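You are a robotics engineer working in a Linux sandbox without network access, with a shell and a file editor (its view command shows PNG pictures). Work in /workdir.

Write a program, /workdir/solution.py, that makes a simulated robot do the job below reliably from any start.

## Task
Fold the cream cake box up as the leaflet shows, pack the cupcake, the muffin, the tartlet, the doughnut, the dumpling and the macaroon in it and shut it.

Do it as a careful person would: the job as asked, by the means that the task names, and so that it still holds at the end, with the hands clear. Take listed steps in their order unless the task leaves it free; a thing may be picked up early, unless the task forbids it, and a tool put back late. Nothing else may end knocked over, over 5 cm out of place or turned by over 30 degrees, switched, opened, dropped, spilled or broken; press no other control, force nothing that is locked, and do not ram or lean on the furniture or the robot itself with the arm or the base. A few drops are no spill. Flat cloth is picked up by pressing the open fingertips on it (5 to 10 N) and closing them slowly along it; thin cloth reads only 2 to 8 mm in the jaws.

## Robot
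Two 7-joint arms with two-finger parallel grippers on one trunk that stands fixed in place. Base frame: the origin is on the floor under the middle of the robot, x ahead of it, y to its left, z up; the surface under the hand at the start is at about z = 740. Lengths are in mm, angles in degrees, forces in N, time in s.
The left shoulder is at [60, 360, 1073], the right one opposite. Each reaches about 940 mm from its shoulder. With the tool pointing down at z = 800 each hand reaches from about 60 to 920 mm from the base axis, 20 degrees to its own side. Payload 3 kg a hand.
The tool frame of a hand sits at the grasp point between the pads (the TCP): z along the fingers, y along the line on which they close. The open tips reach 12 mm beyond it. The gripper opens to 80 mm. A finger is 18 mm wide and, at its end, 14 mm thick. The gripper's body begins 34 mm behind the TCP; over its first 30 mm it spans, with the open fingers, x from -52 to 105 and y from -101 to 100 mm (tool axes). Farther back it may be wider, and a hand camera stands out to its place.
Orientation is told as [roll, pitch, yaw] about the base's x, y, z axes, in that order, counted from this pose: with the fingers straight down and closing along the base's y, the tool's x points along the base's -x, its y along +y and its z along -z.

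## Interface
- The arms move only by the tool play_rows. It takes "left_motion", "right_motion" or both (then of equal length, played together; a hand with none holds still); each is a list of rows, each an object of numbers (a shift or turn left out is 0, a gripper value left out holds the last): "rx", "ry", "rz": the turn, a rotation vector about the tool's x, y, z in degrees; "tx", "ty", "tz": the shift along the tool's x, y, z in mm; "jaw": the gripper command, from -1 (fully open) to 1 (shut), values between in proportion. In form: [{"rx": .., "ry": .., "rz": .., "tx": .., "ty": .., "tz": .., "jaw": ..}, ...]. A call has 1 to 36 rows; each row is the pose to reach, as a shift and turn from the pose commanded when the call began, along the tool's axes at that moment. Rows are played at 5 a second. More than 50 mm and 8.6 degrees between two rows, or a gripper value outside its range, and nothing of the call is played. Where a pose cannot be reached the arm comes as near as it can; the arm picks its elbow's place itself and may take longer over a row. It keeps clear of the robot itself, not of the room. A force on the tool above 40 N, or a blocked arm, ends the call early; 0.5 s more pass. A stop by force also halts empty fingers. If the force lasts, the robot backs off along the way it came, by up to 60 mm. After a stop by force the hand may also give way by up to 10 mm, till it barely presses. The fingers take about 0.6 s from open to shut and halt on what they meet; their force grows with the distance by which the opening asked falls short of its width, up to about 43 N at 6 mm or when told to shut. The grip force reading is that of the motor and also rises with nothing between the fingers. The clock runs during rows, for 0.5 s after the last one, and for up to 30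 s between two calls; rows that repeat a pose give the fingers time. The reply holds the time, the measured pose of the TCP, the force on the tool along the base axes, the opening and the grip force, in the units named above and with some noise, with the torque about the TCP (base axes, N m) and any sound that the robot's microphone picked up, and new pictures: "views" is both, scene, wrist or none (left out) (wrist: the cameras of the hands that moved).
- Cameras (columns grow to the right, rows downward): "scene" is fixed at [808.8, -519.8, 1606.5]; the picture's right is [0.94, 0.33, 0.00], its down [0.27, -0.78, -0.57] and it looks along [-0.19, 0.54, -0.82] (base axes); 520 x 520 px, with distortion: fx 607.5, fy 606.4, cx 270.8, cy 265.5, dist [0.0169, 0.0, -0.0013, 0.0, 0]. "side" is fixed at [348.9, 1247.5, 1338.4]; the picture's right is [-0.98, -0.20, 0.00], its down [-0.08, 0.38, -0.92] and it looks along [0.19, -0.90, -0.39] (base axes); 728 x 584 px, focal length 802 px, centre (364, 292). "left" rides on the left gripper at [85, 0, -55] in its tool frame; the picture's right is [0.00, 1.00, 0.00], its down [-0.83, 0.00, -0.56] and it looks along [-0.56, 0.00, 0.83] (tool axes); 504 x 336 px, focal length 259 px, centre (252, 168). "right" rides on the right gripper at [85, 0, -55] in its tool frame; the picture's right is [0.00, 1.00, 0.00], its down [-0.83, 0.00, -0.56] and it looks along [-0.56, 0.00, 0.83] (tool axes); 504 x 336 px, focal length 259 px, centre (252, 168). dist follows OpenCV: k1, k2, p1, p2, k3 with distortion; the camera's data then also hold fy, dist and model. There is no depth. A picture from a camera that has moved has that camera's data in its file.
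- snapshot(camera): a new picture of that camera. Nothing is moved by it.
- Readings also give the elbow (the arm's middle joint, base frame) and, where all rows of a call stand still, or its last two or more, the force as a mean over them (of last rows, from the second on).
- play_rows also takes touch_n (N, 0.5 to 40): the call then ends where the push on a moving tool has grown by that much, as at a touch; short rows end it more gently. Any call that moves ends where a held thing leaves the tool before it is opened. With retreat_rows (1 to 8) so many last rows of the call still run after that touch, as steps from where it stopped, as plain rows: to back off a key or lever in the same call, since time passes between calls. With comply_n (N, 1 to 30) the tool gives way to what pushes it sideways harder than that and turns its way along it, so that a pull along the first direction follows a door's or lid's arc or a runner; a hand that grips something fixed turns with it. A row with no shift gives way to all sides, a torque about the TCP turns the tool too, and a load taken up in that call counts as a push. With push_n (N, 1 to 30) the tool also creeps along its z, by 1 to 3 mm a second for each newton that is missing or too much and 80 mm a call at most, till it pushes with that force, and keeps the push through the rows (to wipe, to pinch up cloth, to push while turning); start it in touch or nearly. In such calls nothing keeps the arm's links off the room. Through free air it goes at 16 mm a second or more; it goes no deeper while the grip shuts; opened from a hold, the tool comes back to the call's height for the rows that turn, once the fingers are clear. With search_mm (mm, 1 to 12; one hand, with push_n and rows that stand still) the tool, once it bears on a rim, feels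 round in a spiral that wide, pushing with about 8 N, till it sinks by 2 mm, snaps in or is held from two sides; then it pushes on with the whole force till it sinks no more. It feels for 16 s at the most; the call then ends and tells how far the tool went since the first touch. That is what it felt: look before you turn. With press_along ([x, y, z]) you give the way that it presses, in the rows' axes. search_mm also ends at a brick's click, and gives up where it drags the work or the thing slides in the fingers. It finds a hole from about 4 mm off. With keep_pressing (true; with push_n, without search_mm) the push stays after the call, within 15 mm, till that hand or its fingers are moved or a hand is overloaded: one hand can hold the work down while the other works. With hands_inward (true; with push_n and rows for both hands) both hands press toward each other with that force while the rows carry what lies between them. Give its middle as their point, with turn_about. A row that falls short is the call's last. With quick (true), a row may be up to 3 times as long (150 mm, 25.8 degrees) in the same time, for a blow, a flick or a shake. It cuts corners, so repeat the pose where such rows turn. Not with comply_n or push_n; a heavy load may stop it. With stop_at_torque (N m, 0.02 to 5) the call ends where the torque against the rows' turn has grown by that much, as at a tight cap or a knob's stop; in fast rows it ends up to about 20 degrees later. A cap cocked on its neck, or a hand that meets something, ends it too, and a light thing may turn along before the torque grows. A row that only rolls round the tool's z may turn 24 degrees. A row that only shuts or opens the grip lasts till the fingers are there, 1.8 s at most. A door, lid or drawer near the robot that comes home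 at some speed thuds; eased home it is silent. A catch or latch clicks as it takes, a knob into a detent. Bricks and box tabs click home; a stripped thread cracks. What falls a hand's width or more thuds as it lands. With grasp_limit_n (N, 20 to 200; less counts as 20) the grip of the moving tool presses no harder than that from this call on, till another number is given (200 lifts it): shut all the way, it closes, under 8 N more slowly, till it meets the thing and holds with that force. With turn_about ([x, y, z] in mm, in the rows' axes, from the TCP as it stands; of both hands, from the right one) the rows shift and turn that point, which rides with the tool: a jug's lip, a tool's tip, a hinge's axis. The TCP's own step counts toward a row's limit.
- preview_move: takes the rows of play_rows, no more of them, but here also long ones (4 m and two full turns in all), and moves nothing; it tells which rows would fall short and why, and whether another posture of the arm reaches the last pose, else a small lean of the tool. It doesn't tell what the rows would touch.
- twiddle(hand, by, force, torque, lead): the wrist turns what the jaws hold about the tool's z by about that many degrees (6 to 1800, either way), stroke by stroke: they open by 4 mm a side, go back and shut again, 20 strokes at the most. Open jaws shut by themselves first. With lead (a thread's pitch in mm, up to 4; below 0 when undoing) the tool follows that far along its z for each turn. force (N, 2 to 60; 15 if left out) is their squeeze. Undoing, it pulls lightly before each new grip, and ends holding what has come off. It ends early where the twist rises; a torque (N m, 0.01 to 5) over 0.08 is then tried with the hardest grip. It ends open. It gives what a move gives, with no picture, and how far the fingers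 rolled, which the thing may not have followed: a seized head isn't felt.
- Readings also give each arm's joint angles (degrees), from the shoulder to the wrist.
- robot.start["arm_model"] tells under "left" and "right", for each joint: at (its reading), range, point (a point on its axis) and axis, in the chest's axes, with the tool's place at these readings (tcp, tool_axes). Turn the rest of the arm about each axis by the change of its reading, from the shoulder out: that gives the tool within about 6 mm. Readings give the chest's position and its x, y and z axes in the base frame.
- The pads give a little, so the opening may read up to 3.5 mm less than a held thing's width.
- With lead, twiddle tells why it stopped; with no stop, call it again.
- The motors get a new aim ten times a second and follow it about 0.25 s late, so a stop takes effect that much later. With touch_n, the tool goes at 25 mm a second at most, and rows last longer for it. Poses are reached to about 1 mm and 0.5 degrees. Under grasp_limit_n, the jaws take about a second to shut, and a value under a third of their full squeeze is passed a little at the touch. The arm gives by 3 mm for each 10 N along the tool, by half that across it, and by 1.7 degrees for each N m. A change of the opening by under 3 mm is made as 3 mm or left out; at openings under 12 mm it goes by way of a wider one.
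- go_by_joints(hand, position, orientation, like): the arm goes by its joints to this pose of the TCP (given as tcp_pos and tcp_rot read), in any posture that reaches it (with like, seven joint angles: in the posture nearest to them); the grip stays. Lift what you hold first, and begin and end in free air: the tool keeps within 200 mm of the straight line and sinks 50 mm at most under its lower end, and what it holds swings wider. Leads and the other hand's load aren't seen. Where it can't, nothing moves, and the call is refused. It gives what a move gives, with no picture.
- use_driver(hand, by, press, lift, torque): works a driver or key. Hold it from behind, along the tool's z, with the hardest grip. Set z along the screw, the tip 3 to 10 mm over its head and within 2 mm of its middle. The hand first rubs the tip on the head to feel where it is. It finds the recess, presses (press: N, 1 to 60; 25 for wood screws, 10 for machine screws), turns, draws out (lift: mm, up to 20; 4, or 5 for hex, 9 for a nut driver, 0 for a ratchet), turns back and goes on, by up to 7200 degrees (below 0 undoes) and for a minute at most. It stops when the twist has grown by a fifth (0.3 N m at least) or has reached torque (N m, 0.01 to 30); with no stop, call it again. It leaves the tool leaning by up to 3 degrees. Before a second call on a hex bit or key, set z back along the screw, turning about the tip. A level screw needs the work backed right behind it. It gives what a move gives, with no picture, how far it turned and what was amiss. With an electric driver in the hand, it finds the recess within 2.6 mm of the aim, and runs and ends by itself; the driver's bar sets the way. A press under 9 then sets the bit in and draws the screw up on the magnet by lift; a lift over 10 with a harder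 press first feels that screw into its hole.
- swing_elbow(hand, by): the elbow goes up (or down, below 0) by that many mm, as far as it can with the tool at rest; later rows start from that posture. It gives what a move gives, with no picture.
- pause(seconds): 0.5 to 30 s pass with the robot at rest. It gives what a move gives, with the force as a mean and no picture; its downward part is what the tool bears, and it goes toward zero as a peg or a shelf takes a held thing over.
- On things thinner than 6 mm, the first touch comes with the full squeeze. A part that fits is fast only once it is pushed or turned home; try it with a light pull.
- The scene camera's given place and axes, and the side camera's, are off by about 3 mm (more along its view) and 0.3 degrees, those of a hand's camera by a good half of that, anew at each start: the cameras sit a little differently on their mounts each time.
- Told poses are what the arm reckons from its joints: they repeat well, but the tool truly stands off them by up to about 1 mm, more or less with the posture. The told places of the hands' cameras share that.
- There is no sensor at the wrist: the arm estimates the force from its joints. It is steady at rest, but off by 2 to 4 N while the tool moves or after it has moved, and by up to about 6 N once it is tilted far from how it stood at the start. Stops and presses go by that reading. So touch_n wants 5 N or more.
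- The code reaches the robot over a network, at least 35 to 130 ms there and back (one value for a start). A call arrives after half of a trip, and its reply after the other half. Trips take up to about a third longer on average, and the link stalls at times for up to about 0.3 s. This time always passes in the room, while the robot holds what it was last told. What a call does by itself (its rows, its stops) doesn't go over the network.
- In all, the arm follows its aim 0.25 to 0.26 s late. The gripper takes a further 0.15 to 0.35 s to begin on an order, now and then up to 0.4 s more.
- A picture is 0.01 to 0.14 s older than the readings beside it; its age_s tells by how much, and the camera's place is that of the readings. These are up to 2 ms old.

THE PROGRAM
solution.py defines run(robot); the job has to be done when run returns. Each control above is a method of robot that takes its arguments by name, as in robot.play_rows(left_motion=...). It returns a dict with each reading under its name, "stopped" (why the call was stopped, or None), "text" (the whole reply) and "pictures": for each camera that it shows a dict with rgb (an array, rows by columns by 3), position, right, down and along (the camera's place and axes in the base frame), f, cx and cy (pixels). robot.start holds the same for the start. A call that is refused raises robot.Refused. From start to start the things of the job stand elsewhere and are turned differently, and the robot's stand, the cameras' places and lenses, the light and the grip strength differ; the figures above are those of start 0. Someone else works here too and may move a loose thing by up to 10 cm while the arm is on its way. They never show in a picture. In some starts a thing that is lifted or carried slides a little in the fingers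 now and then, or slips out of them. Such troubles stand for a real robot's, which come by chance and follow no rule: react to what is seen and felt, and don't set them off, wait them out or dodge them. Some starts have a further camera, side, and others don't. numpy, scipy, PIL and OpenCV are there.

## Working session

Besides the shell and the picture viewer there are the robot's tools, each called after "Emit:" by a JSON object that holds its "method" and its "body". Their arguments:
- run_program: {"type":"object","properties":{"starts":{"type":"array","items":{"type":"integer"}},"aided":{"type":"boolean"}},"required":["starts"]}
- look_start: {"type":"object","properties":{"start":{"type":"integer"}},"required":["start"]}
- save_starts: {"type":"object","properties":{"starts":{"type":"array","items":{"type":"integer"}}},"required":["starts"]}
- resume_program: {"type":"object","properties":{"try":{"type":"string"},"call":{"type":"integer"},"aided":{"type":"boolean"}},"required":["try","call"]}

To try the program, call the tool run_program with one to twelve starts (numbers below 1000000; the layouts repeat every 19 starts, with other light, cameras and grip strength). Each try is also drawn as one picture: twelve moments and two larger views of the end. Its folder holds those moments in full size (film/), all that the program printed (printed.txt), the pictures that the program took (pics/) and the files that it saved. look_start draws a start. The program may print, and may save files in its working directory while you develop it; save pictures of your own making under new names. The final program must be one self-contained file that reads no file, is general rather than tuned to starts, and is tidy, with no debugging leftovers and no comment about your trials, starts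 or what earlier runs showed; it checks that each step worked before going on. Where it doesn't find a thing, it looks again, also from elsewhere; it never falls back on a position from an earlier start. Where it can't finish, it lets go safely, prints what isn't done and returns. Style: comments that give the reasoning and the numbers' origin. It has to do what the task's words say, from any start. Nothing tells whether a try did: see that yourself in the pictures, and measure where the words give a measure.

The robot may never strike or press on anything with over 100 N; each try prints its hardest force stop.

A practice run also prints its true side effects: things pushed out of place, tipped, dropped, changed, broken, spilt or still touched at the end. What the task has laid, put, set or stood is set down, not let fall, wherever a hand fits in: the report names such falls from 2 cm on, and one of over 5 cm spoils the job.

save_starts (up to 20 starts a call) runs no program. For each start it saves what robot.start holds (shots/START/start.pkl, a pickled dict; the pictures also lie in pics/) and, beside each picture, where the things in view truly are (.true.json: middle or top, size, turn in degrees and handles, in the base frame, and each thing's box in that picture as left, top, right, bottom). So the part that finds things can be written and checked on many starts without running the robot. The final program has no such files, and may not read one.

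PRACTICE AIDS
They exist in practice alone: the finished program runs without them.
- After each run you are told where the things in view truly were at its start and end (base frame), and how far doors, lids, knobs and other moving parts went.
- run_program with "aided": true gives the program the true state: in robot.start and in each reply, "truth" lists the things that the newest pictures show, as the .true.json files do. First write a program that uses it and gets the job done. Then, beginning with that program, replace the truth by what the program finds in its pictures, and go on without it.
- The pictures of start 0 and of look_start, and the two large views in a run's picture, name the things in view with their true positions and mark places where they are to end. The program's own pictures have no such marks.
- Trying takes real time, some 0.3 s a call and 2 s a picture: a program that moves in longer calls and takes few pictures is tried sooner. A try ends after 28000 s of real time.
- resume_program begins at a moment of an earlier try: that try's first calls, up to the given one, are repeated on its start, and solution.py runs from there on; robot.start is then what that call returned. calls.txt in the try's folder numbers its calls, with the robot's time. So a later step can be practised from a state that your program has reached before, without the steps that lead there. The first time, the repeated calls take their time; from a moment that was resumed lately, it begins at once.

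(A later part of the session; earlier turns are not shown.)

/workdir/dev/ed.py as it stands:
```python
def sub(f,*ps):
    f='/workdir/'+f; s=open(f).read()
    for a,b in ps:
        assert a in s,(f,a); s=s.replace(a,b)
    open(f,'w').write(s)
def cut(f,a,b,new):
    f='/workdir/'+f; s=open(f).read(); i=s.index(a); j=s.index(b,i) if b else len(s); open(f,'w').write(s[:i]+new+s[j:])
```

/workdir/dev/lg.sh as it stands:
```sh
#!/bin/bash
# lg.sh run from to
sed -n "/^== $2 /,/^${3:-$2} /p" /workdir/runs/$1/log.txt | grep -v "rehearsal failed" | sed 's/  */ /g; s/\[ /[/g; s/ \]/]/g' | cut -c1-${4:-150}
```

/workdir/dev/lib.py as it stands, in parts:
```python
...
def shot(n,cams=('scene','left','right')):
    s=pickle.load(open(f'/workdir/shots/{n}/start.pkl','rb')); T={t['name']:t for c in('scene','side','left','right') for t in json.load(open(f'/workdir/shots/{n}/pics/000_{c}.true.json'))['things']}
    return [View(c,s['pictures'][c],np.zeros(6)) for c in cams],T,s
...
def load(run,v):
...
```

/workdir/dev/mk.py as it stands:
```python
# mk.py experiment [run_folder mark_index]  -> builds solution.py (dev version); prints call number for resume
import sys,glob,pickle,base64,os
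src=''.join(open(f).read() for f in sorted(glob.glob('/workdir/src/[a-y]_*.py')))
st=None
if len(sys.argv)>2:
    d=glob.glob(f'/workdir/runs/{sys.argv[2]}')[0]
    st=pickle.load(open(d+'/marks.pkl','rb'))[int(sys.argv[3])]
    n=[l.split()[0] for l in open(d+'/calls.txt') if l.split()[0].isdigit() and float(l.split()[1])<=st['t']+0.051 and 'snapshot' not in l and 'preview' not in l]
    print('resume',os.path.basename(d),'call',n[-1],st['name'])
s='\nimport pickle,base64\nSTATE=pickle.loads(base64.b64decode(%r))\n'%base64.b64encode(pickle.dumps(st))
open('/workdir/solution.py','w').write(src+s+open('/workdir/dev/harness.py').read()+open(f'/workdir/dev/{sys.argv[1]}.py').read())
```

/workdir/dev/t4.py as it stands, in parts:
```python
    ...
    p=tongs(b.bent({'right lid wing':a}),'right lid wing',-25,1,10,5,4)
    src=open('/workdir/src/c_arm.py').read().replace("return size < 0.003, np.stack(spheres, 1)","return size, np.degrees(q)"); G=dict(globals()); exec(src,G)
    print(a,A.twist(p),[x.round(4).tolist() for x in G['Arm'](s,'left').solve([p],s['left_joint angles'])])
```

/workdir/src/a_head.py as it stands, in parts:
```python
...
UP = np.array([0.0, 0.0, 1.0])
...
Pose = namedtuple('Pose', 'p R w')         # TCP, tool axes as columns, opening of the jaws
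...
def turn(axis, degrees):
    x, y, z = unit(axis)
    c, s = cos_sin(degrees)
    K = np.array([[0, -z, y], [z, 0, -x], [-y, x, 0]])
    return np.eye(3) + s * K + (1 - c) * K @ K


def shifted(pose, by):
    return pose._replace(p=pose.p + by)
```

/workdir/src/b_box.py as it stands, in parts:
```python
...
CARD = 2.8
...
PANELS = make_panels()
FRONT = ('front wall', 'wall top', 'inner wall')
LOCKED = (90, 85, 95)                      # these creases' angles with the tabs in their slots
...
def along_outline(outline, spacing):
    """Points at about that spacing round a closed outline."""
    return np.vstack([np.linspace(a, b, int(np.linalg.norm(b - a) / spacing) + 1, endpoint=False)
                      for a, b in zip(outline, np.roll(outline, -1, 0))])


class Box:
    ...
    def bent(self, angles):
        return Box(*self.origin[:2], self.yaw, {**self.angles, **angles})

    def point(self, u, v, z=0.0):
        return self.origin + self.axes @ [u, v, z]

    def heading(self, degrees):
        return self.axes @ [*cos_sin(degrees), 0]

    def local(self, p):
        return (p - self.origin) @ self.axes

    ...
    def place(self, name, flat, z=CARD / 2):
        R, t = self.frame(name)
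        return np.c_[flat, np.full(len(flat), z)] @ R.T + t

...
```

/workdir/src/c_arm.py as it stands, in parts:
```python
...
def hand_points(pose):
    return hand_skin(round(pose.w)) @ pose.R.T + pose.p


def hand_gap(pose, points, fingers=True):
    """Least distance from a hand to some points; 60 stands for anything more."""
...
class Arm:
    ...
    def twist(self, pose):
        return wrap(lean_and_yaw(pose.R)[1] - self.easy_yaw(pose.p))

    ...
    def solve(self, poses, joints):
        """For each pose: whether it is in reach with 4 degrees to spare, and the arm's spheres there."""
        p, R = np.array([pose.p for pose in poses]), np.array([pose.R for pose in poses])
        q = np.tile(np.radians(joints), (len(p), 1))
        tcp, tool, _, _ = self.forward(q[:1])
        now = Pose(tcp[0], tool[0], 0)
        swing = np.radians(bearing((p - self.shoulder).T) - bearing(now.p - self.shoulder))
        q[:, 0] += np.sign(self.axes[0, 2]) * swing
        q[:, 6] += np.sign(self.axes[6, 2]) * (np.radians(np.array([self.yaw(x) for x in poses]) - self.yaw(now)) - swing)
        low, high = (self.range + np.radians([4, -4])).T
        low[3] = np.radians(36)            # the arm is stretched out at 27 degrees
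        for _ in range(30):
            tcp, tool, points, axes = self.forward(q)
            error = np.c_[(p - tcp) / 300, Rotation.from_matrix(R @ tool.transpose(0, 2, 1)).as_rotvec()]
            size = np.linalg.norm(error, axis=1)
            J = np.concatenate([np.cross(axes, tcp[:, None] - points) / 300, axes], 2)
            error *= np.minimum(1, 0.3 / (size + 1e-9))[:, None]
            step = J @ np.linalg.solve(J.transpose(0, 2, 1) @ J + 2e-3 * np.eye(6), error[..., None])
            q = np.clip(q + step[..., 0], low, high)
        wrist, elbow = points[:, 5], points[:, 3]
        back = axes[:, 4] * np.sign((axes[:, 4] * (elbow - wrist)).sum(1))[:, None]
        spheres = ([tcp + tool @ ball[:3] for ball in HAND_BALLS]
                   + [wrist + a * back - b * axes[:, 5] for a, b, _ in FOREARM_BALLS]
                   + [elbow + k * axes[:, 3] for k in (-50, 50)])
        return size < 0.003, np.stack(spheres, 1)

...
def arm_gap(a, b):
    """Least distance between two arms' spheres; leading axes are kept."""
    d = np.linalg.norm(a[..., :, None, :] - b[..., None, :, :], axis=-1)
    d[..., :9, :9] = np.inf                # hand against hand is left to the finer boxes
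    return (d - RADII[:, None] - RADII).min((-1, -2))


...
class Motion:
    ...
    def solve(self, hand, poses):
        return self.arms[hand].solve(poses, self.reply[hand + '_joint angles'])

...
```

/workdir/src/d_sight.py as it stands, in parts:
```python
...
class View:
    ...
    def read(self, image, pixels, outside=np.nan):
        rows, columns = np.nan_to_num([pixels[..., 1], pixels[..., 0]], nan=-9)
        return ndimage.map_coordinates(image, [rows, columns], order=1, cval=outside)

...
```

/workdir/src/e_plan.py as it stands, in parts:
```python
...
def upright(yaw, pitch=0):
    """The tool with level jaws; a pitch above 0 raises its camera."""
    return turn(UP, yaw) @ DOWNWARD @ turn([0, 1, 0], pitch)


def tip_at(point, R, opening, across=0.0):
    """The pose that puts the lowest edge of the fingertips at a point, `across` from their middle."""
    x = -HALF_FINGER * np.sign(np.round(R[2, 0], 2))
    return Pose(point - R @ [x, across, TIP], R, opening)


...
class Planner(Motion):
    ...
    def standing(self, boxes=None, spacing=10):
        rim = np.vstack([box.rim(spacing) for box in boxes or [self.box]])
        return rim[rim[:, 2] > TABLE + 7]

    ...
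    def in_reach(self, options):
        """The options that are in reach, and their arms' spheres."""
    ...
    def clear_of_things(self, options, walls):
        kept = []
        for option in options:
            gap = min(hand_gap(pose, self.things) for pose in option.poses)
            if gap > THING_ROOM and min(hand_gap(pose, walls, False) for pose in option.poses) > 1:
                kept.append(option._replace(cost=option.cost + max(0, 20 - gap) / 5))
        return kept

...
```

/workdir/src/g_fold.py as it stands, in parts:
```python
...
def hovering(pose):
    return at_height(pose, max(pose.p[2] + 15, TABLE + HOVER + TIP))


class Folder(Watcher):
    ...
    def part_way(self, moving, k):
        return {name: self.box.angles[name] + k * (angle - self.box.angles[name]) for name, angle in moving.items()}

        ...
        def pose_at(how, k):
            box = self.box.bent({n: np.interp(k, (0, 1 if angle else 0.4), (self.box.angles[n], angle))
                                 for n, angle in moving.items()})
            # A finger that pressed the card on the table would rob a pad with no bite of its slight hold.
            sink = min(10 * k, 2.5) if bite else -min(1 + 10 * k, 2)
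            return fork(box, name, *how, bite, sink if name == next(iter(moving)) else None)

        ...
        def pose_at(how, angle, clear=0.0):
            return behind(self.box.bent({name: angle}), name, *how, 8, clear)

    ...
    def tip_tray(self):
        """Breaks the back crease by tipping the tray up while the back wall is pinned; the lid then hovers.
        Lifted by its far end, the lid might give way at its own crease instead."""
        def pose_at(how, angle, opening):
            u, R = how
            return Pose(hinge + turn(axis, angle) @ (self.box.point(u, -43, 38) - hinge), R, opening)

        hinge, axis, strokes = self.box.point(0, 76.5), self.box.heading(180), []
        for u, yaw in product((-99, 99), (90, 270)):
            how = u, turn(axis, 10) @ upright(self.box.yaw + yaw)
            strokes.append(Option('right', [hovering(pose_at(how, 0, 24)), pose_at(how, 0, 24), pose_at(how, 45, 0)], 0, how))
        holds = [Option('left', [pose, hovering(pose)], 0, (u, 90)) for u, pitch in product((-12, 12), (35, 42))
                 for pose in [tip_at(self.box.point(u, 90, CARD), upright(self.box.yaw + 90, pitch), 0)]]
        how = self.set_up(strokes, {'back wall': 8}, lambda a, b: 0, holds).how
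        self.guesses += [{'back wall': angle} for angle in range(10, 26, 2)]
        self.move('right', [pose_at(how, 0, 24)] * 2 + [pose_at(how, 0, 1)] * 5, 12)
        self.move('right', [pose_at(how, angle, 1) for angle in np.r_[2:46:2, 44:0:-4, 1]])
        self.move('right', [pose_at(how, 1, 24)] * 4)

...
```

```bash
cd /workdir && cat > dev/t.py <<'EOF'
exec(open('/workdir/dev/lib.py').read())
s,V,T=load('090_start0',31); s.box=s.box.bent(dict(zip(FRONT,LOCKED)))
def su(strokes,moving,pc,holds):
    boxes = [s.box.bent(s.part_way(moving, k)) for k in (0, 1)]; walls=s.standing(boxes)
    a,A=s.in_reach(s.clear_of_things(strokes,walls)); b,B=s.in_reach(holds); print(len(a),len(b))
    for h,HB in zip(b,B):
        print(h.how,[round(hand_gap(shifted(h.poses[0],UP*z),walls)) for z in (4,15,30,45)],[(x.how[0],round(arm_gap(XA,HB[:1]).min()),[round(hand_gap(p,hand_points(h.poses[0]))) for p in x.poses]) for x,XA in zip(a,A)])
    raise SystemExit
s.set_up=su; s.tip_tray()
EOF
python3 dev/t.py
```

```text
1 0
```

```bash
cd /workdir && cat > dev/t.py <<'EOF'
exec(open('/workdir/dev/lib.py').read())
s,V,T=load('090_start0',30); s.box=s.box.bent(dict(zip(FRONT,LOCKED))); print(s.reply['left_joint angles'],np.degrees(s.arms['left'].range).T)
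for pitch in (20,28,35,42):
    P=[tip_at(s.box.point(0, v, CARD), upright(s.box.yaw + 90, pitch), 0) for v in (90,180,270)]
    print(pitch,s.solve('left',P+[hovering(p) for p in P])[0],[round(s.arms['left'].twist(p)) for p in P])
def su(strokes,moving,pc,holds):
    walls=s.standing()
    for x in strokes: print(x.how[0],round(s.arms['right'].twist(x.poses[0])),s.solve('right',x.poses)[0],[round(hand_gap(p,walls,False)) for p in x.poses],[round(hand_gap(p,s.things)) for p in x.poses])
    raise SystemExit
s.set_up=su; s.tip_tray()
EOF
python3 dev/t.py
```

```text
[91.7, -51.8, -87.4, 127.4, -56.6, 69.6, -56.3] [[-164.  -99. -164.    6. -164.  -33. -209.]
 [ 164.   99.  164.  174.  164.  179.  119.]]
20 [ True False  True  True False  True] [148, 138, 128]
28 [ True False  True  True False  True] [148, 138, 128]
35 [ True  True  True  True  True  True] [148, 138, 128]
42 [ True  True  True  True  True  True] [148, 138, 127]
-99 -3 [ True  True  True] [58, 22, 60] [60, 60, 60]
-99 177 [False  True False] [56, 20, 60] [60, 60, 60]
99 8 [False False False] [58, 22, 60] [60, 60, 60]
99 -172 [False False False] [55, 20, 60] [60, 60, 60]
```

```bash
cd /workdir && cat > dev/e.py <<'EOF'
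exec(open('/workdir/dev/ed.py').read())
sub('src/c_arm.py',("""        for _ in range(30):
""","""        free = np.ones_like(q)             # a joint at its limit leaves the work to the others
        for _ in range(30):
"""),("/ 300, axes], 2)\n","/ 300, axes], 2) * free[..., None]\n"),
("low, high)\n        wrist","low, high)\n            free = np.where((q > low) & (q < high), 1, 0.15)\n        wrist"),
("q + step[..., 0], low","q + free * step[..., 0], low"))
sub('src/g_fold.py',("for u, yaw in product((-99, 99), (90, 270)):","for u, yaw, lean in product((-99, 99), (90, 270), (10, 4)):"),("turn(axis, 10) @","turn(axis, lean) @"),("pose_at(how, 45, 0)], 0, how)","pose_at(how, 45, 0)],\n                                  -lean / 5, how)"))
EOF
python3 dev/e.py; python3 dev/t.py;  python3 dev/mk.py y1; timeout 550 python3 dev/dry.py 4 2>&1 | cut -c1-400 | tail -12
```

```text
[91.7, -51.8, -87.4, 127.4, -56.6, 69.6, -56.3] [[-164.  -99. -164.    6. -164.  -33. -209.]
 [ 164.   99.  164.  174.  164.  179.  119.]]
20 [ True  True  True  True  True  True] [148, 138, 128]
28 [ True  True  True  True  True  True] [148, 138, 128]
35 [ True  True  True  True  True  True] [148, 138, 128]
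42 [ True  True  True  True  True  True] [148, 138, 127]
-99 -3 [ True  True  True] [58, 22, 60] [60, 60, 60]
-99 -3 [ True  True  True] [60, 26, 60] [60, 60, 60]
-99 177 [ True  True  True] [56, 20, 60] [60, 60, 60]
-99 177 [ True  True  True] [60, 26, 60] [60, 60, 60]
99 8 [False False False] [58, 22, 60] [60, 60, 60]
99 8 [ True  True False] [60, 26, 60] [60, 60, 60]
99 -172 [False False False] [55, 20, 60] [60, 60, 60]
99 -172 [ True  True False] [60, 26, 60] [60, 60, 60]
===== 4 -> [544. 170.  -0.]Setback: the hands found no room at the front wall
Setback: the hands found no room at the back wall
Setback: the hands found no room at the back wall
Setback: the hands found no room at the back wall
Setback: the hands found no room at the back wall
Setback: the hands found no room at the back wall
Setback: the hands found no room at the back wall
Setback: the hands found no room at the back wall
UNFINISHED the left lid wing does not stay folded
 t 394.0 cpu 54
```

```bash
cd /workdir && cat > dev/t.py <<'EOF'
exec(open('/workdir/dev/lib.py').read())
s,V,T=load('090_start0',30); s.box=s.box.bent(dict(zip(FRONT,LOCKED)))
st=shot(4)[2]
for q in (s.reply,st):
  s.reply=q
  for pitch in (20,35,42):
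    P=[tip_at(s.box.point(0, v, CARD), upright(s.box.yaw + 90, pitch), 0) for v in (90,180,270)]
    print(pitch,s.solve('left',P+[hovering(p) for p in P])[0])
  def su(strokes,moving,pc,holds):
    boxes = [s.box.bent(s.part_way(moving, k)) for k in (0, 1)]; walls=s.standing(boxes)
    a,A=s.in_reach(s.clear_of_things(strokes,walls)); b,B=s.in_reach(holds); print(len(a),len(b))
    for h,HB in zip(b,B):
        print(h.how,[round(hand_gap(shifted(h.poses[0],UP*z),walls)) for z in (4,15,30,45)],[(x.how[0],round(arm_gap(XA,HB[:1]).min()),[round(hand_gap(p,hand_points(h.poses[0]))) for p in x.poses]) for x,XA in zip(a,A)])
    raise KeyError
  s.set_up=su
  try: s.tip_tray()
  except KeyError: pass
EOF
python3 dev/t.py
```

```text
20 [ True  True  True  True  True  True]
35 [ True  True  True  True  True  True]
42 [ True  True  True  True  True  True]
2 4
(-12, 90) [18, 20, 26, 29] [(-99, 46, [35, 28, -5]), (-99, 61, [40, 38, -2])]
(-12, 90) [19, 21, 27, 29] [(-99, 70, [48, 36, 3]), (-99, 85, [54, 45, 7])]
(12, 90) [19, 21, 26, 30] [(-99, 44, [38, 32, 0]), (-99, 58, [43, 41, 4])]
(12, 90) [19, 21, 27, 30] [(-99, 68, [50, 44, 8]), (-99, 83, [56, 54, 12])]
20 [ True  True  True  True  True  True]
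35 [ True  True  True  True  True  True]
42 [ True  True  True  True  True  True]
2 4
(-12, 90) [18, 20, 26, 29] [(-99, 10, [35, 28, -5]), (-99, 23, [40, 38, -2])]
(-12, 90) [19, 21, 27, 29] [(-99, 36, [48, 36, 3]), (-99, 49, [54, 45, 7])]
(12, 90) [19, 21, 26, 30] [(-99, 20, [38, 32, 0]), (-99, 28, [43, 41, 4])]
(12, 90) [19, 21, 27, 30] [(-99, 40, [50, 44, 8]), (-99, 53, [56, 54, 12])]
```

```bash
cd /workdir && cat > dev/t.py <<'EOF'
exec(open('/workdir/dev/lib.py').read())
s,V,T=load('090_start0',30); s.box=b=s.box.bent(dict(zip(FRONT,LOCKED)))
hinge, axis=b.point(0, 76.5), b.heading(180)
tray=np.vstack([b.place(n,along_outline(p.outline,3)) for n,p in PANELS.items() if 'lid' not in n and n!='back wall'])
tip=lambda a:(tray-hinge)@turn(axis,a).T+hinge
front=(b.local(tray)[:,1]<-66)
for u,yaw,pitch in product((12,17),(90,100,108),(35,42)):
    h=tip_at(b.point(u, 90, CARD), upright(b.yaw + yaw, pitch), 0); o=[]
    for lean in (8,2):
        p=Pose(hinge + turn(axis, 45) @ (b.point(-99, -43, 38) - hinge), turn(axis, lean) @ upright(b.yaw + 90), 3)
        o.append((round(hand_gap(p,hand_points(h))),round(hand_gap(p,tip(45)[front])),round(hand_gap(p,tip(45),False))))
    print(u,yaw,pitch,round(s.arms['left'].twist(h)),[round(hand_gap(h,tip(a)[tip(a)[:,2]>748])) for a in (0,20,45,50)],o)
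EOF
python3 dev/t.py
```

```text
12 90 35 147 [16, 10, 8, 5] [(2, 4, 4), (5, 1, 1)]
12 90 42 147 [19, 13, 11, 10] [(10, 4, 4), (14, 1, 1)]
12 100 35 157 [8, 2, 3, 4] [(1, 4, 4), (3, 1, 1)]
12 100 42 157 [10, 3, 1, 2] [(8, 4, 4), (12, 1, 1)]
12 108 35 165 [1, -5, 5, 7] [(8, 4, 4), (8, 1, 1)]
12 108 42 165 [2, -5, -1, 3] [(9, 4, 4), (12, 1, 1)]
17 90 35 147 [13, 10, 8, 5] [(2, 4, 4), (5, 1, 1)]
17 90 42 147 [14, 12, 11, 10] [(10, 4, 4), (14, 1, 1)]
17 100 35 157 [7, 1, 3, 6] [(6, 4, 4), (7, 1, 1)]
17 100 42 157 [10, 2, 1, 1] [(9, 4, 4), (13, 1, 1)]
17 108 35 165 [0, -6, 6, 10] [(13, 4, 4), (13, 1, 1)]
17 108 42 165 [1, -6, 0, 4] [(13, 4, 4), (15, 1, 1)]
```

```bash
cd /workdir && sed -i 's/product((12,17),(90,100,108),(35,42))/product((17,),(90,),(38,42,45))/; s/for lean in (8,2)/for lean in (6,0,-4)/; s/turn(axis, 45)/turn(axis, 41)/; s/-43, 38/-44, 43/; s/tip(45)/tip(41)/g' dev/t.py; python3 dev/t.py
```

```text
17 90 38 147 [14, 11, 10, 7] [(10, 9, 9), (14, 7, 7), (16, 5, 5)]
17 90 42 147 [14, 12, 11, 10] [(16, 9, 9), (20, 7, 7), (23, 5, 5)]
17 90 45 147 [15, 12, 11, 11] [(18, 9, 9), (22, 7, 7), (25, 5, 5)]
```

```bash
cd /workdir && cat > dev/e.py <<'EOF'
exec(open('/workdir/dev/ed.py').read())
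sub('src/g_fold.py',("(90, 270), (10, 4))","(90, 270), (3, -2))"),("pose_at(how, 45, 0)],\n                                  -lean / 5, how)","pose_at(how, 41, 0)], 0, how)"),("point(u, -43, 38)","point(u, -44, 43)"),
("product((-12, 12), (35, 42))","product((-17, 17), (41, 44))"),("np.r_[2:46:2, 44:0:-4, 1]","np.r_[2:44:2, 42, 42:0:-4, 1]"))
EOF
python3 dev/e.py;  python3 dev/mk.py y1; timeout 550 python3 dev/dry.py 4 2>&1 | cut -c1-400 | tail -12;  python3 dev/mk.py y2 090_start4 5
```

```text
===== 4 -> [544. 170.  -0.]Setback: the hands found no room at the front wall
  r 0 90 [ 0. 31.]  r 0 30 [53. 31.]  r 0 150 [-53.  31.]  r 0 90 [ -0. -22.]  r 0 135 [ 53. -22.]  r 0 135 [-53. -22.] shut [543.5 169.9] 0 t 884.1 cpu 45
resume 090_start4 call 180 fold_side LS
```

Emit:
{"method": "resume_program", "body": {"try": "090_start4", "call": 180, "aided": true}}

```text
start 4: the program crashed; ended at 670 s after 238 calls; force stops 4, the hardest at 47 N; side effects: none; picture: runs/094_start4/film.png
truly, at the start (base frame, mm): cream cake box middle [584.0, 150.0, 741.0], turned 0.0 degrees; cupcake middle [466.0, -120.0, 754.0], turned 124.0 degrees; cream cake box inside top [584.0, 152.0, 743.0], turned 0.0 degrees; muffin middle [565.0, -83.0, 755.0], turned 15.0 degrees; tartlet middle [477.0, -211.0, 752.0], turned -88.0 degrees; doughnut middle [648.0, -83.0, 754.0], turned 21.0 degrees; dumpling middle [593.0, -291.0, 755.0], turned -113.0 degrees; macaroon middle [612.0, -189.0, 755.0], turned -29.0 degrees; cream cake box left side middle [463.0, 151.0, 741.0], turned to 0.0 degrees (shut 90.0, open 0.0); cream cake box back wall middle [584.0, 249.0, 741.0], turned to -0.0 degrees (shut 90.0, open 0.0); cream cake box left back ear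 middle [464.0, 249.0, 741.0], turned to 0.0 degrees (shut 90.0, open 0.0); cream cake box front wall middle [583.0, 52.0, 741.0], turned to -0.0 degrees (shut 90.0, open 0.0); cream cake box left front ear middle [463.0, 51.0, 741.0], turned to -0.0 degrees (shut 90.0, open 0.0); cream cake box wall top middle [583.0, 27.0, 741.0], turned to -0.0 degrees (shut 90.0, open 0.0); cream cake box right side middle [704.0, 150.0, 741.0], turned to 0.0 degrees (shut 90.0, open 0.0); cream cake box inner wall middle [583.0, 3.0, 741.0], turned to 0.0 degrees (shut 90.0, open 0.0)
truly, at the end (base frame, mm): cream cake box middle [553.0, 180.0, 742.0], turned -3.0 degrees; cupcake middle [466.0, -120.0, 754.0], turned 124.0 degrees; cream cake box inside top [553.0, 182.0, 743.0], turned -3.0 degrees; muffin middle [565.0, -83.0, 755.0], turned 15.0 degrees; tartlet middle [477.0, -211.0, 752.0], turned -88.0 degrees; doughnut middle [648.0, -83.0, 754.0], turned 21.0 degrees; dumpling middle [593.0, -291.0, 755.0], turned -113.0 degrees; macaroon middle [612.0, -189.0, 755.0], turned -29.0 degrees; cream cake box inner wall middle [548.0, 96.0, 792.0], turned to 45.2 degrees (shut 90.0, open 0.0); cream cake box wall top middle [547.0, 77.0, 778.0], turned to 54.3 degrees (shut 90.0, open 0.0); cream cake box lid middle [564.0, 371.0, 742.0], turned to 0.0 degrees (shut 90.0, open 0.0); cream cake box lid flap middle [569.0, 459.0, 742.0], turned to 0.0 degrees (shut 90.0, open 0.0); cream cake box front wall middle [548.0, 90.0, 758.0], turned to 50.4 degrees (shut 90.0, open 0.0); cream cake box right front ear middle [624.0, 98.0, 767.0], turned to 80.5 degrees (shut 90.0, open 0.0); cream cake box left lid wing middle [454.0, 380.0, 742.0], turned to 0.2 degrees (shut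 90.0, open 0.0); cream cake box left front ear middle [475.0, 108.0, 765.0], turned to 83.3 degrees (shut 90.0, open 0.0)
truly, parts that move: cream cake box left side turns from 90 (shut) to 0 (open) degrees: 0 at the start, 0 to 89.2 on the way, 89.1 at the end; cream cake box back wall turns from 90 (shut) to 0 (open) degrees: -0 at the start, -0.1 to 0.3 on the way, -0 at the end; cream cake box left back ear turns from 90 (shut) to 0 (open) degrees: 0 at the start, -12.7 to 140.7 on the way, 80.7 at the end; cream cake box front wall turns from 90 (shut) to 0 (open) degrees: -0 at the start, -0 to 90.6 on the way, 50.4 at the end; cream cake box left front ear turns from 90 (shut) to 0 (open) degrees: -0 at the start, -12.7 to 129.8 on the way, 83.3 at the end; cream cake box wall top turns from 90 (shut) to 0 (open) degrees: -0 at the start, -0 to 98.6 on the way, 54.3 at the end; cream cake box right side turns from 90 (shut) to 0 (open) degrees: 0 at the start, 0 to 89.2 on the way, 89.1 at the end; cream cake box inner wall turns from 90 (shut) to 0 (open) degrees: 0 at the start, -1.4 to 82.6 on the way, 45.2 at the end
0 slide  t272 v2:  moved [-30.  18.  -1.]
1 fold_ear LFE t309 v4: LS=81 LFE=74
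2 fold_ear RFE t345 v6: RS=78 RFE=72
3 fold_ear LBE t381 v8: LBE=78
4 fold_ear RBE t417 v10: RBE=76
5 fold_front  t457 v12: FW=8 WT=-6 IW=-4 ANG ERR {'WT': (-6, 7.1), 'FW': (8, 0.2)}
6 fold_front  t506 v14: FW=17 WT=13 IW=9 ANG ERR {'WT': (13, 26.5)}
7 fold_front  t556 v16: FW=45 WT=42 IW=62 LS=85 RS=82 ANG ERR {'IW': (62, 45.2), 'WT': (42, 54.3)}
Setback: stopped in row 10 (right hand): the force on the tool passed its limit at 46 N (the readings are from after the stop); the commanded pose is now the measured one
8 fold_front  t585 v18: FW=48 WT=64 IW=58 ANG ERR {'IW': (58, 45.2), 'WT': (64, 54.3), 'LFE': (74, 83.3)}
Setback: stopped in row 9 (right hand): the force on the tool passed its limit at 46 N (the readings are from after the stop); the commanded pose is now the measured one
9 fold_front  t613 v20: FW=51 WT=75 IW=23 moved [ 1. 12. -0.] ANG ERR {'IW': (23, 45.2), 'WT': (75, 54.3)}
Setback: stopped in row 8 (right hand): the force on the tool passed its limit at 41 N (the readings are from after the stop); the commanded pose is now the measured one
10 fold_front  t641 v22: FW=48 WT=69 IW=32 ANG ERR {'IW': (32, 45.2), 'WT': (69, 54.3), 'LFE': (74, 83.4)}
Setback: stopped in row 9 (right hand): the force on the tool passed its limit at 47 N (the readings are from after the stop); the commanded pose is now the measured one
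11 fold_front  t670 v24:  ANG ERR {'IW': (31, 45.2), 'WT': (71, 54.3), 'LFE': (74, 83.3)}
Traceback (most recent call last):
  File "solution.py", line 1679, in run
    d.fold_up(); d.pack(); d.shut()
    ~~~~~~~~~^^
  File "solution.py", line 1564, in fold_up
    self.fold('front wall', 84, self.fold_front)
    ~~~~~~~~~^^^^^^^^^^^^^^^^^^^^^^^^^^^^^^^^^^^
  File "solution.py", line 1546, in fold
    raise Unfinished(f'the {name} does not stay folded')
<run_path>.Unfinished: the front wall does not stay folded
```

```bash
cd /workdir && dev/lg.sh 094_start4 7 7 130; dev/lg.sh 090_start0 14 14 130
```

```text
== 7 fold_front 
 l 512.6 [-0.2 100.4 28.4] e [-0.2 0.2 -0.4] F [-0.2 -1.3 0.4] w 0.0 23.1 | oF [0.7 -1.7 0.8]
 l 519.5 [-0.6 100. 16.8] e [3.4 -0.7 12.] F [0. -2.7 31.2] w 0.0 23.5 | oF [-0. -2.9 1.8]
 confirm v15 [1. 0.1] 0.3 ANG ERR {'WT': (13, 26.5)}
 PAIR ('right', 180, 0) [-2. -192. 74.] hold ('left', -90, -17) (0, 105) 2.6 s cpu
 r 520.9 [0.1 -192.1 47.3] e [0.1 -0.3 0.1] F [-0.3 -2.9 0.7] w 28.1 0.1 | oF [-0.4 -2.8 31.6]
 r 524.3 [0.5 -65.9 63.] e [0.5 0.8 4.] F [2.4 -2.5 7.3] w 28.4 0.1 | oF [0. -2.5 31.7]
 r 527.6 [0.8 -64.7 26.] e [0.8 -0.4 4.] F [1.3 -4.1 9.5] w 26.7 3.2 | oF [0.4 -2.7 30.9]
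 r 531.6 [0.7 -69.8 25.3] e [0.7 3.8 3.3] F [2.1 5.4 3.7] w 18.5 23.9 | oF [0.1 -2.7 31.3]
 r 533.4 [0.7 -69.7 25.4] e [0.7 3.9 11.4] F [-1.5 -0.4 19.1] w 18.2 22.5 | oF [0.8 -2.6 30.5]
 r 536.1 [-0. -66.5 21.8] e [-0. -0.2 -0.2] F [-1. -1.4 -0.6] w 24.8 2.7 | oF [-0.1 -2.6 31.3]
 r 542.1 [-0.2 -71.8 59.1] e [2.8 4.8 13.6] F [3.4 3. 24.2] w 0.0 21.8 | oF [-0.1 -2.8 33.4]
 l 546.4 [-1.1 99.8 24.3] e [0. 0. -0.5] F [-1.7 -1.5 -0.4] w 0.0 23.8 | oF [-0. -3.3 -0.1]
7 fold_front t556 v16: FW=45 WT=42 IW=62 LS=85 RS=82 ANG ERR {'IW': (62, 45.2), 'WT': (42, 54.3)} real 348
== 14 fold_front 
 l 539.1 [-0.2 100.1 27.3] e [-0.2 -0.1 -1.5] F [-0.4 2. 1.4] w 0.0 33.1 | oF [-0.9 -2. 1.]
 l 545.9 [-0.7 100.4 16.9] e [3.3 -0.6 12.1] F [6. 0.8 30.7] w 0.0 33.0 | oF [1.5 0.4 3.3]
 confirm v29 [-1.6 0.3] -0.3 POSE ERR [-1.7 0.4 -0.2] tilt 0 ANG ERR {'WT': (2, 12.6), 'FW': (18, 12.9)}
 PAIR ('right', 0, 0) [3. -199. 74.] hold ('left', -90, -17) (0, 105) 1.8 s cpu
 r 547.2 [-1.7 -197.8 36.3] e [-1.7 0.5 1.1] F [-2.6 -0. 1.] w 27.8 0.0 | oF [6. 0.4 30.9]
 r 550.9 [-1. -64.2 62.6] e [-1. 2.5 3.6] F [-1.1 -1.3 9.4] w 28.2 0.3 | oF [6.1 0.3 30.8]
 r 554.3 [0. -63.3 26.3] e [0. 1. 4.3] F [-0.4 -2.7 10.3] w 28.8 2.9 | oF [6.3 0.5 30.6]
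 r 558.9 [-0.3 -73.3 26.4] e [-0.3 0.3 4.4] F [-0.1 -1.7 10.6] w 9.3 22.6 | oF [5.3 0.9 30.9]
 r 560.7 [-0.3 -73. 25.9] e [-0.3 0.6 11.9] F [-5.6 -6. 23.9] w 9.3 23.2 | oF [5.9 1.2 30.2]
 r 563.4 [-1.5 -66.5 22.1] e [-1.5 -0.2 0.1] F [0.4 -0.8 2.7] w 24.3 0.1 | oF [4.6 1.1 31.5]
 TXT ['heard: click, click']
 r 569.3 [-2.6 -74. 57.2] e [0.7 2.3 11.7] F [-3.1 -1.6 24.4] w 0.0 29.8 | oF [5.4 1.2 30.5]
 l 572.8 [-0.5 100. 23.6] e [-0.4 -0.2 -1.3] F [0.7 0.7 0.5] w 0.0 34.0 | oF [-0.6 0.9 2.5]
14 fold_front t582 v30: FW=91 WT=59 LS=89 LFE=90 RS=88 RFE=90 ANG ERR {'WT': (59, 81.1), 'IW': (-2, 97.8)} real 694
```

```bash
cd /workdir && dev/lg.sh 094_start4 8 9 130;  dev/lg.sh 094_start4 5 5 130
```

```text
== 8 fold_front 
 l 562.5 [0.2 99.8 28.1] e [0.2 -0.3 -0.7] F [-1.6 -1.1 1.4] w 0.0 23.7 | oF [-0.3 -2.7 -0.7]
 l 569.4 [-0.3 100.1 17.] e [3.8 -0.6 12.2] F [2.3 -2.4 32.4] w 0.0 23.6 | oF [1. -3.3 1.3]
 confirm v17 [-0.4 0.4] -0.2 ANG ERR {'IW': (62, 45.2), 'WT': (42, 54.3)}
 PAIR ('right', 180, 0) [1. -116. 83.] hold ('left', -90, -17) (0, 105) 2.9 s cpu
 r 572.2 [0. -66.5 62.7] e [0. 0.2 3.7] F [-0.5 -3.2 9.3] w 28.4 1.3 | oF [2.9 -2.9 31.7]
 TXT ['stopped in row 10 (right hand): the force on the tool passed its limit at 46 N (the readings are from after the stop); the 
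 r 574.6 [1. -60.5 58.8] e [1. 3.8 36.8] F [-1.4 -1.2 5.2] w 28.4 0.3 | oF [-1. 0.5 4.3]
 l 575.8 [0.5 100.6 24.3] e [-0.5 0.3 -1.2] F [-1.4 -0.8 -1.] w 0.0 24.0 | oF [-2. -1.5 6.4]
8 fold_front t585 v18: FW=48 WT=64 IW=58 ANG ERR {'IW': (58, 45.2), 'WT': (64, 54.3), 'LFE': (74, 83.3)} real 378
== 9 fold_front 
 l 591.6 [0. 99.9 27.5] e [0. -0.3 -1.3] F [-1.3 -1. 1.6] w 0.0 23.4 | oF [0.6 -2.3 -1.6]
 l 598.5 [-0.6 99.8 16.9] e [3.5 -0.9 12.1] F [0.1 -1.8 36.2] w 0.0 23.7 | oF [-0.9 -0.8 2.]
 confirm v19 [0.2 0.9] -0.0 ANG ERR {'IW': (58, 45.2), 'WT': (64, 54.3), 'LFE': (74, 83.3)}
 PAIR ('right', 180, 0) [-0. -108. 74.] hold ('left', -90, -17) (0, 105) 3.2 s cpu
 r 599.5 [-0.2 -106.8 60.1] e [-0.2 0.3 1.6] F [-1.1 -3.8 10.5] w 28.4 0.1 | oF [0.7 -1.8 35.5]
 r 600.9 [0.3 -68.1 58.8] e [0.3 -1.4 -0.2] F [-0.8 -5.9 4.5] w 29.0 1.5 | oF [0.5 -1.9 35.8]
 TXT ['stopped in row 9 (right hand): the force on the tool passed its limit at 46 N (the readings are from after the stop); the c
 r 603.1 [1. -60.7 60.4] e [1. 3.6 38.4] F [-0.4 -4.8 3.7] w 28.7 0.7 | oF [-2.3 0.8 5.2]
 l 604.2 [0. 99.4 23.9] e [-0.3 -0. -1.5] F [-2.6 -0.6 0.8] w 0.0 23.3 | oF [-1.2 -5.1 5.]
9 fold_front t613 v20: FW=51 WT=75 IW=23 moved [1. 12. -0.] ANG ERR {'IW': (23, 45.2), 'WT': (75, 54.3)} real 406
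== 5 fold_front 
 l 423.4 [2.5 56. 28.6] e [0.1 0.2 -0.2] F [-3. -1.3 -0.1] w 0.0 23.6 | oF [-1.2 -2.4 0.6]
 l 430.1 [2.6 56.2 17.1] e [4.2 -0.5 12.3] F [3. -0.1 30.9] w 0.0 23.5 | oF [-0.5 -1.6 1.1]
 confirm v11 [0.7 0.2] 0.1 
 PAIR ('right', 180, 0) [-1. -135. 74.] hold ('left', -60, -17) (0, 60) 2.9 s cpu
 r 433.5 [0.4 -135.1 14.9] e [0.4 0.1 1.9] F [-1.1 -0.5 5.6] w 76.2 0.1 | oF [3.1 -0.2 30.]
 r 435.1 [0.1 -129.6 14.7] e [0.1 -2.3 0.6] F [-1.3 -5.9 4.7] w 77.2 2.5 | oF [2.5 0.1 30.6]
 r 436.2 [0.1 -128.2 14.2] e [1.6 -7.2 -1.2] F [-0.4 -16.9 1.7] w 79.2 8.0 | oF [2.7 14.6 29.]
 l 436.2 [1.9 55.8 17.1] e [4.6 6.7 11.8] F [2.7 14.6 29.] w 0.0 23.2 | oF [-0.4 -16.9 1.7]
 l 444.7 [0.4 52.8 17.1] e [2.5 -3.7 12.3] F [-0.9 -5.6 31.1] w 0.0 23.1 | oF [-0.6 1.2 -0.3]
 l 447.7 [-0. 53. 24.7] e [-0.4 0.1 -0.4] F [-2.4 -1.5 -1.2] w 0.0 23.5 | oF [2.3 1.8 -0.6]
5 fold_front t457 v12: FW=8 WT=-6 IW=-4 ANG ERR {'WT': (-6, 7.1), 'FW': (8, 0.2)} real 229
```

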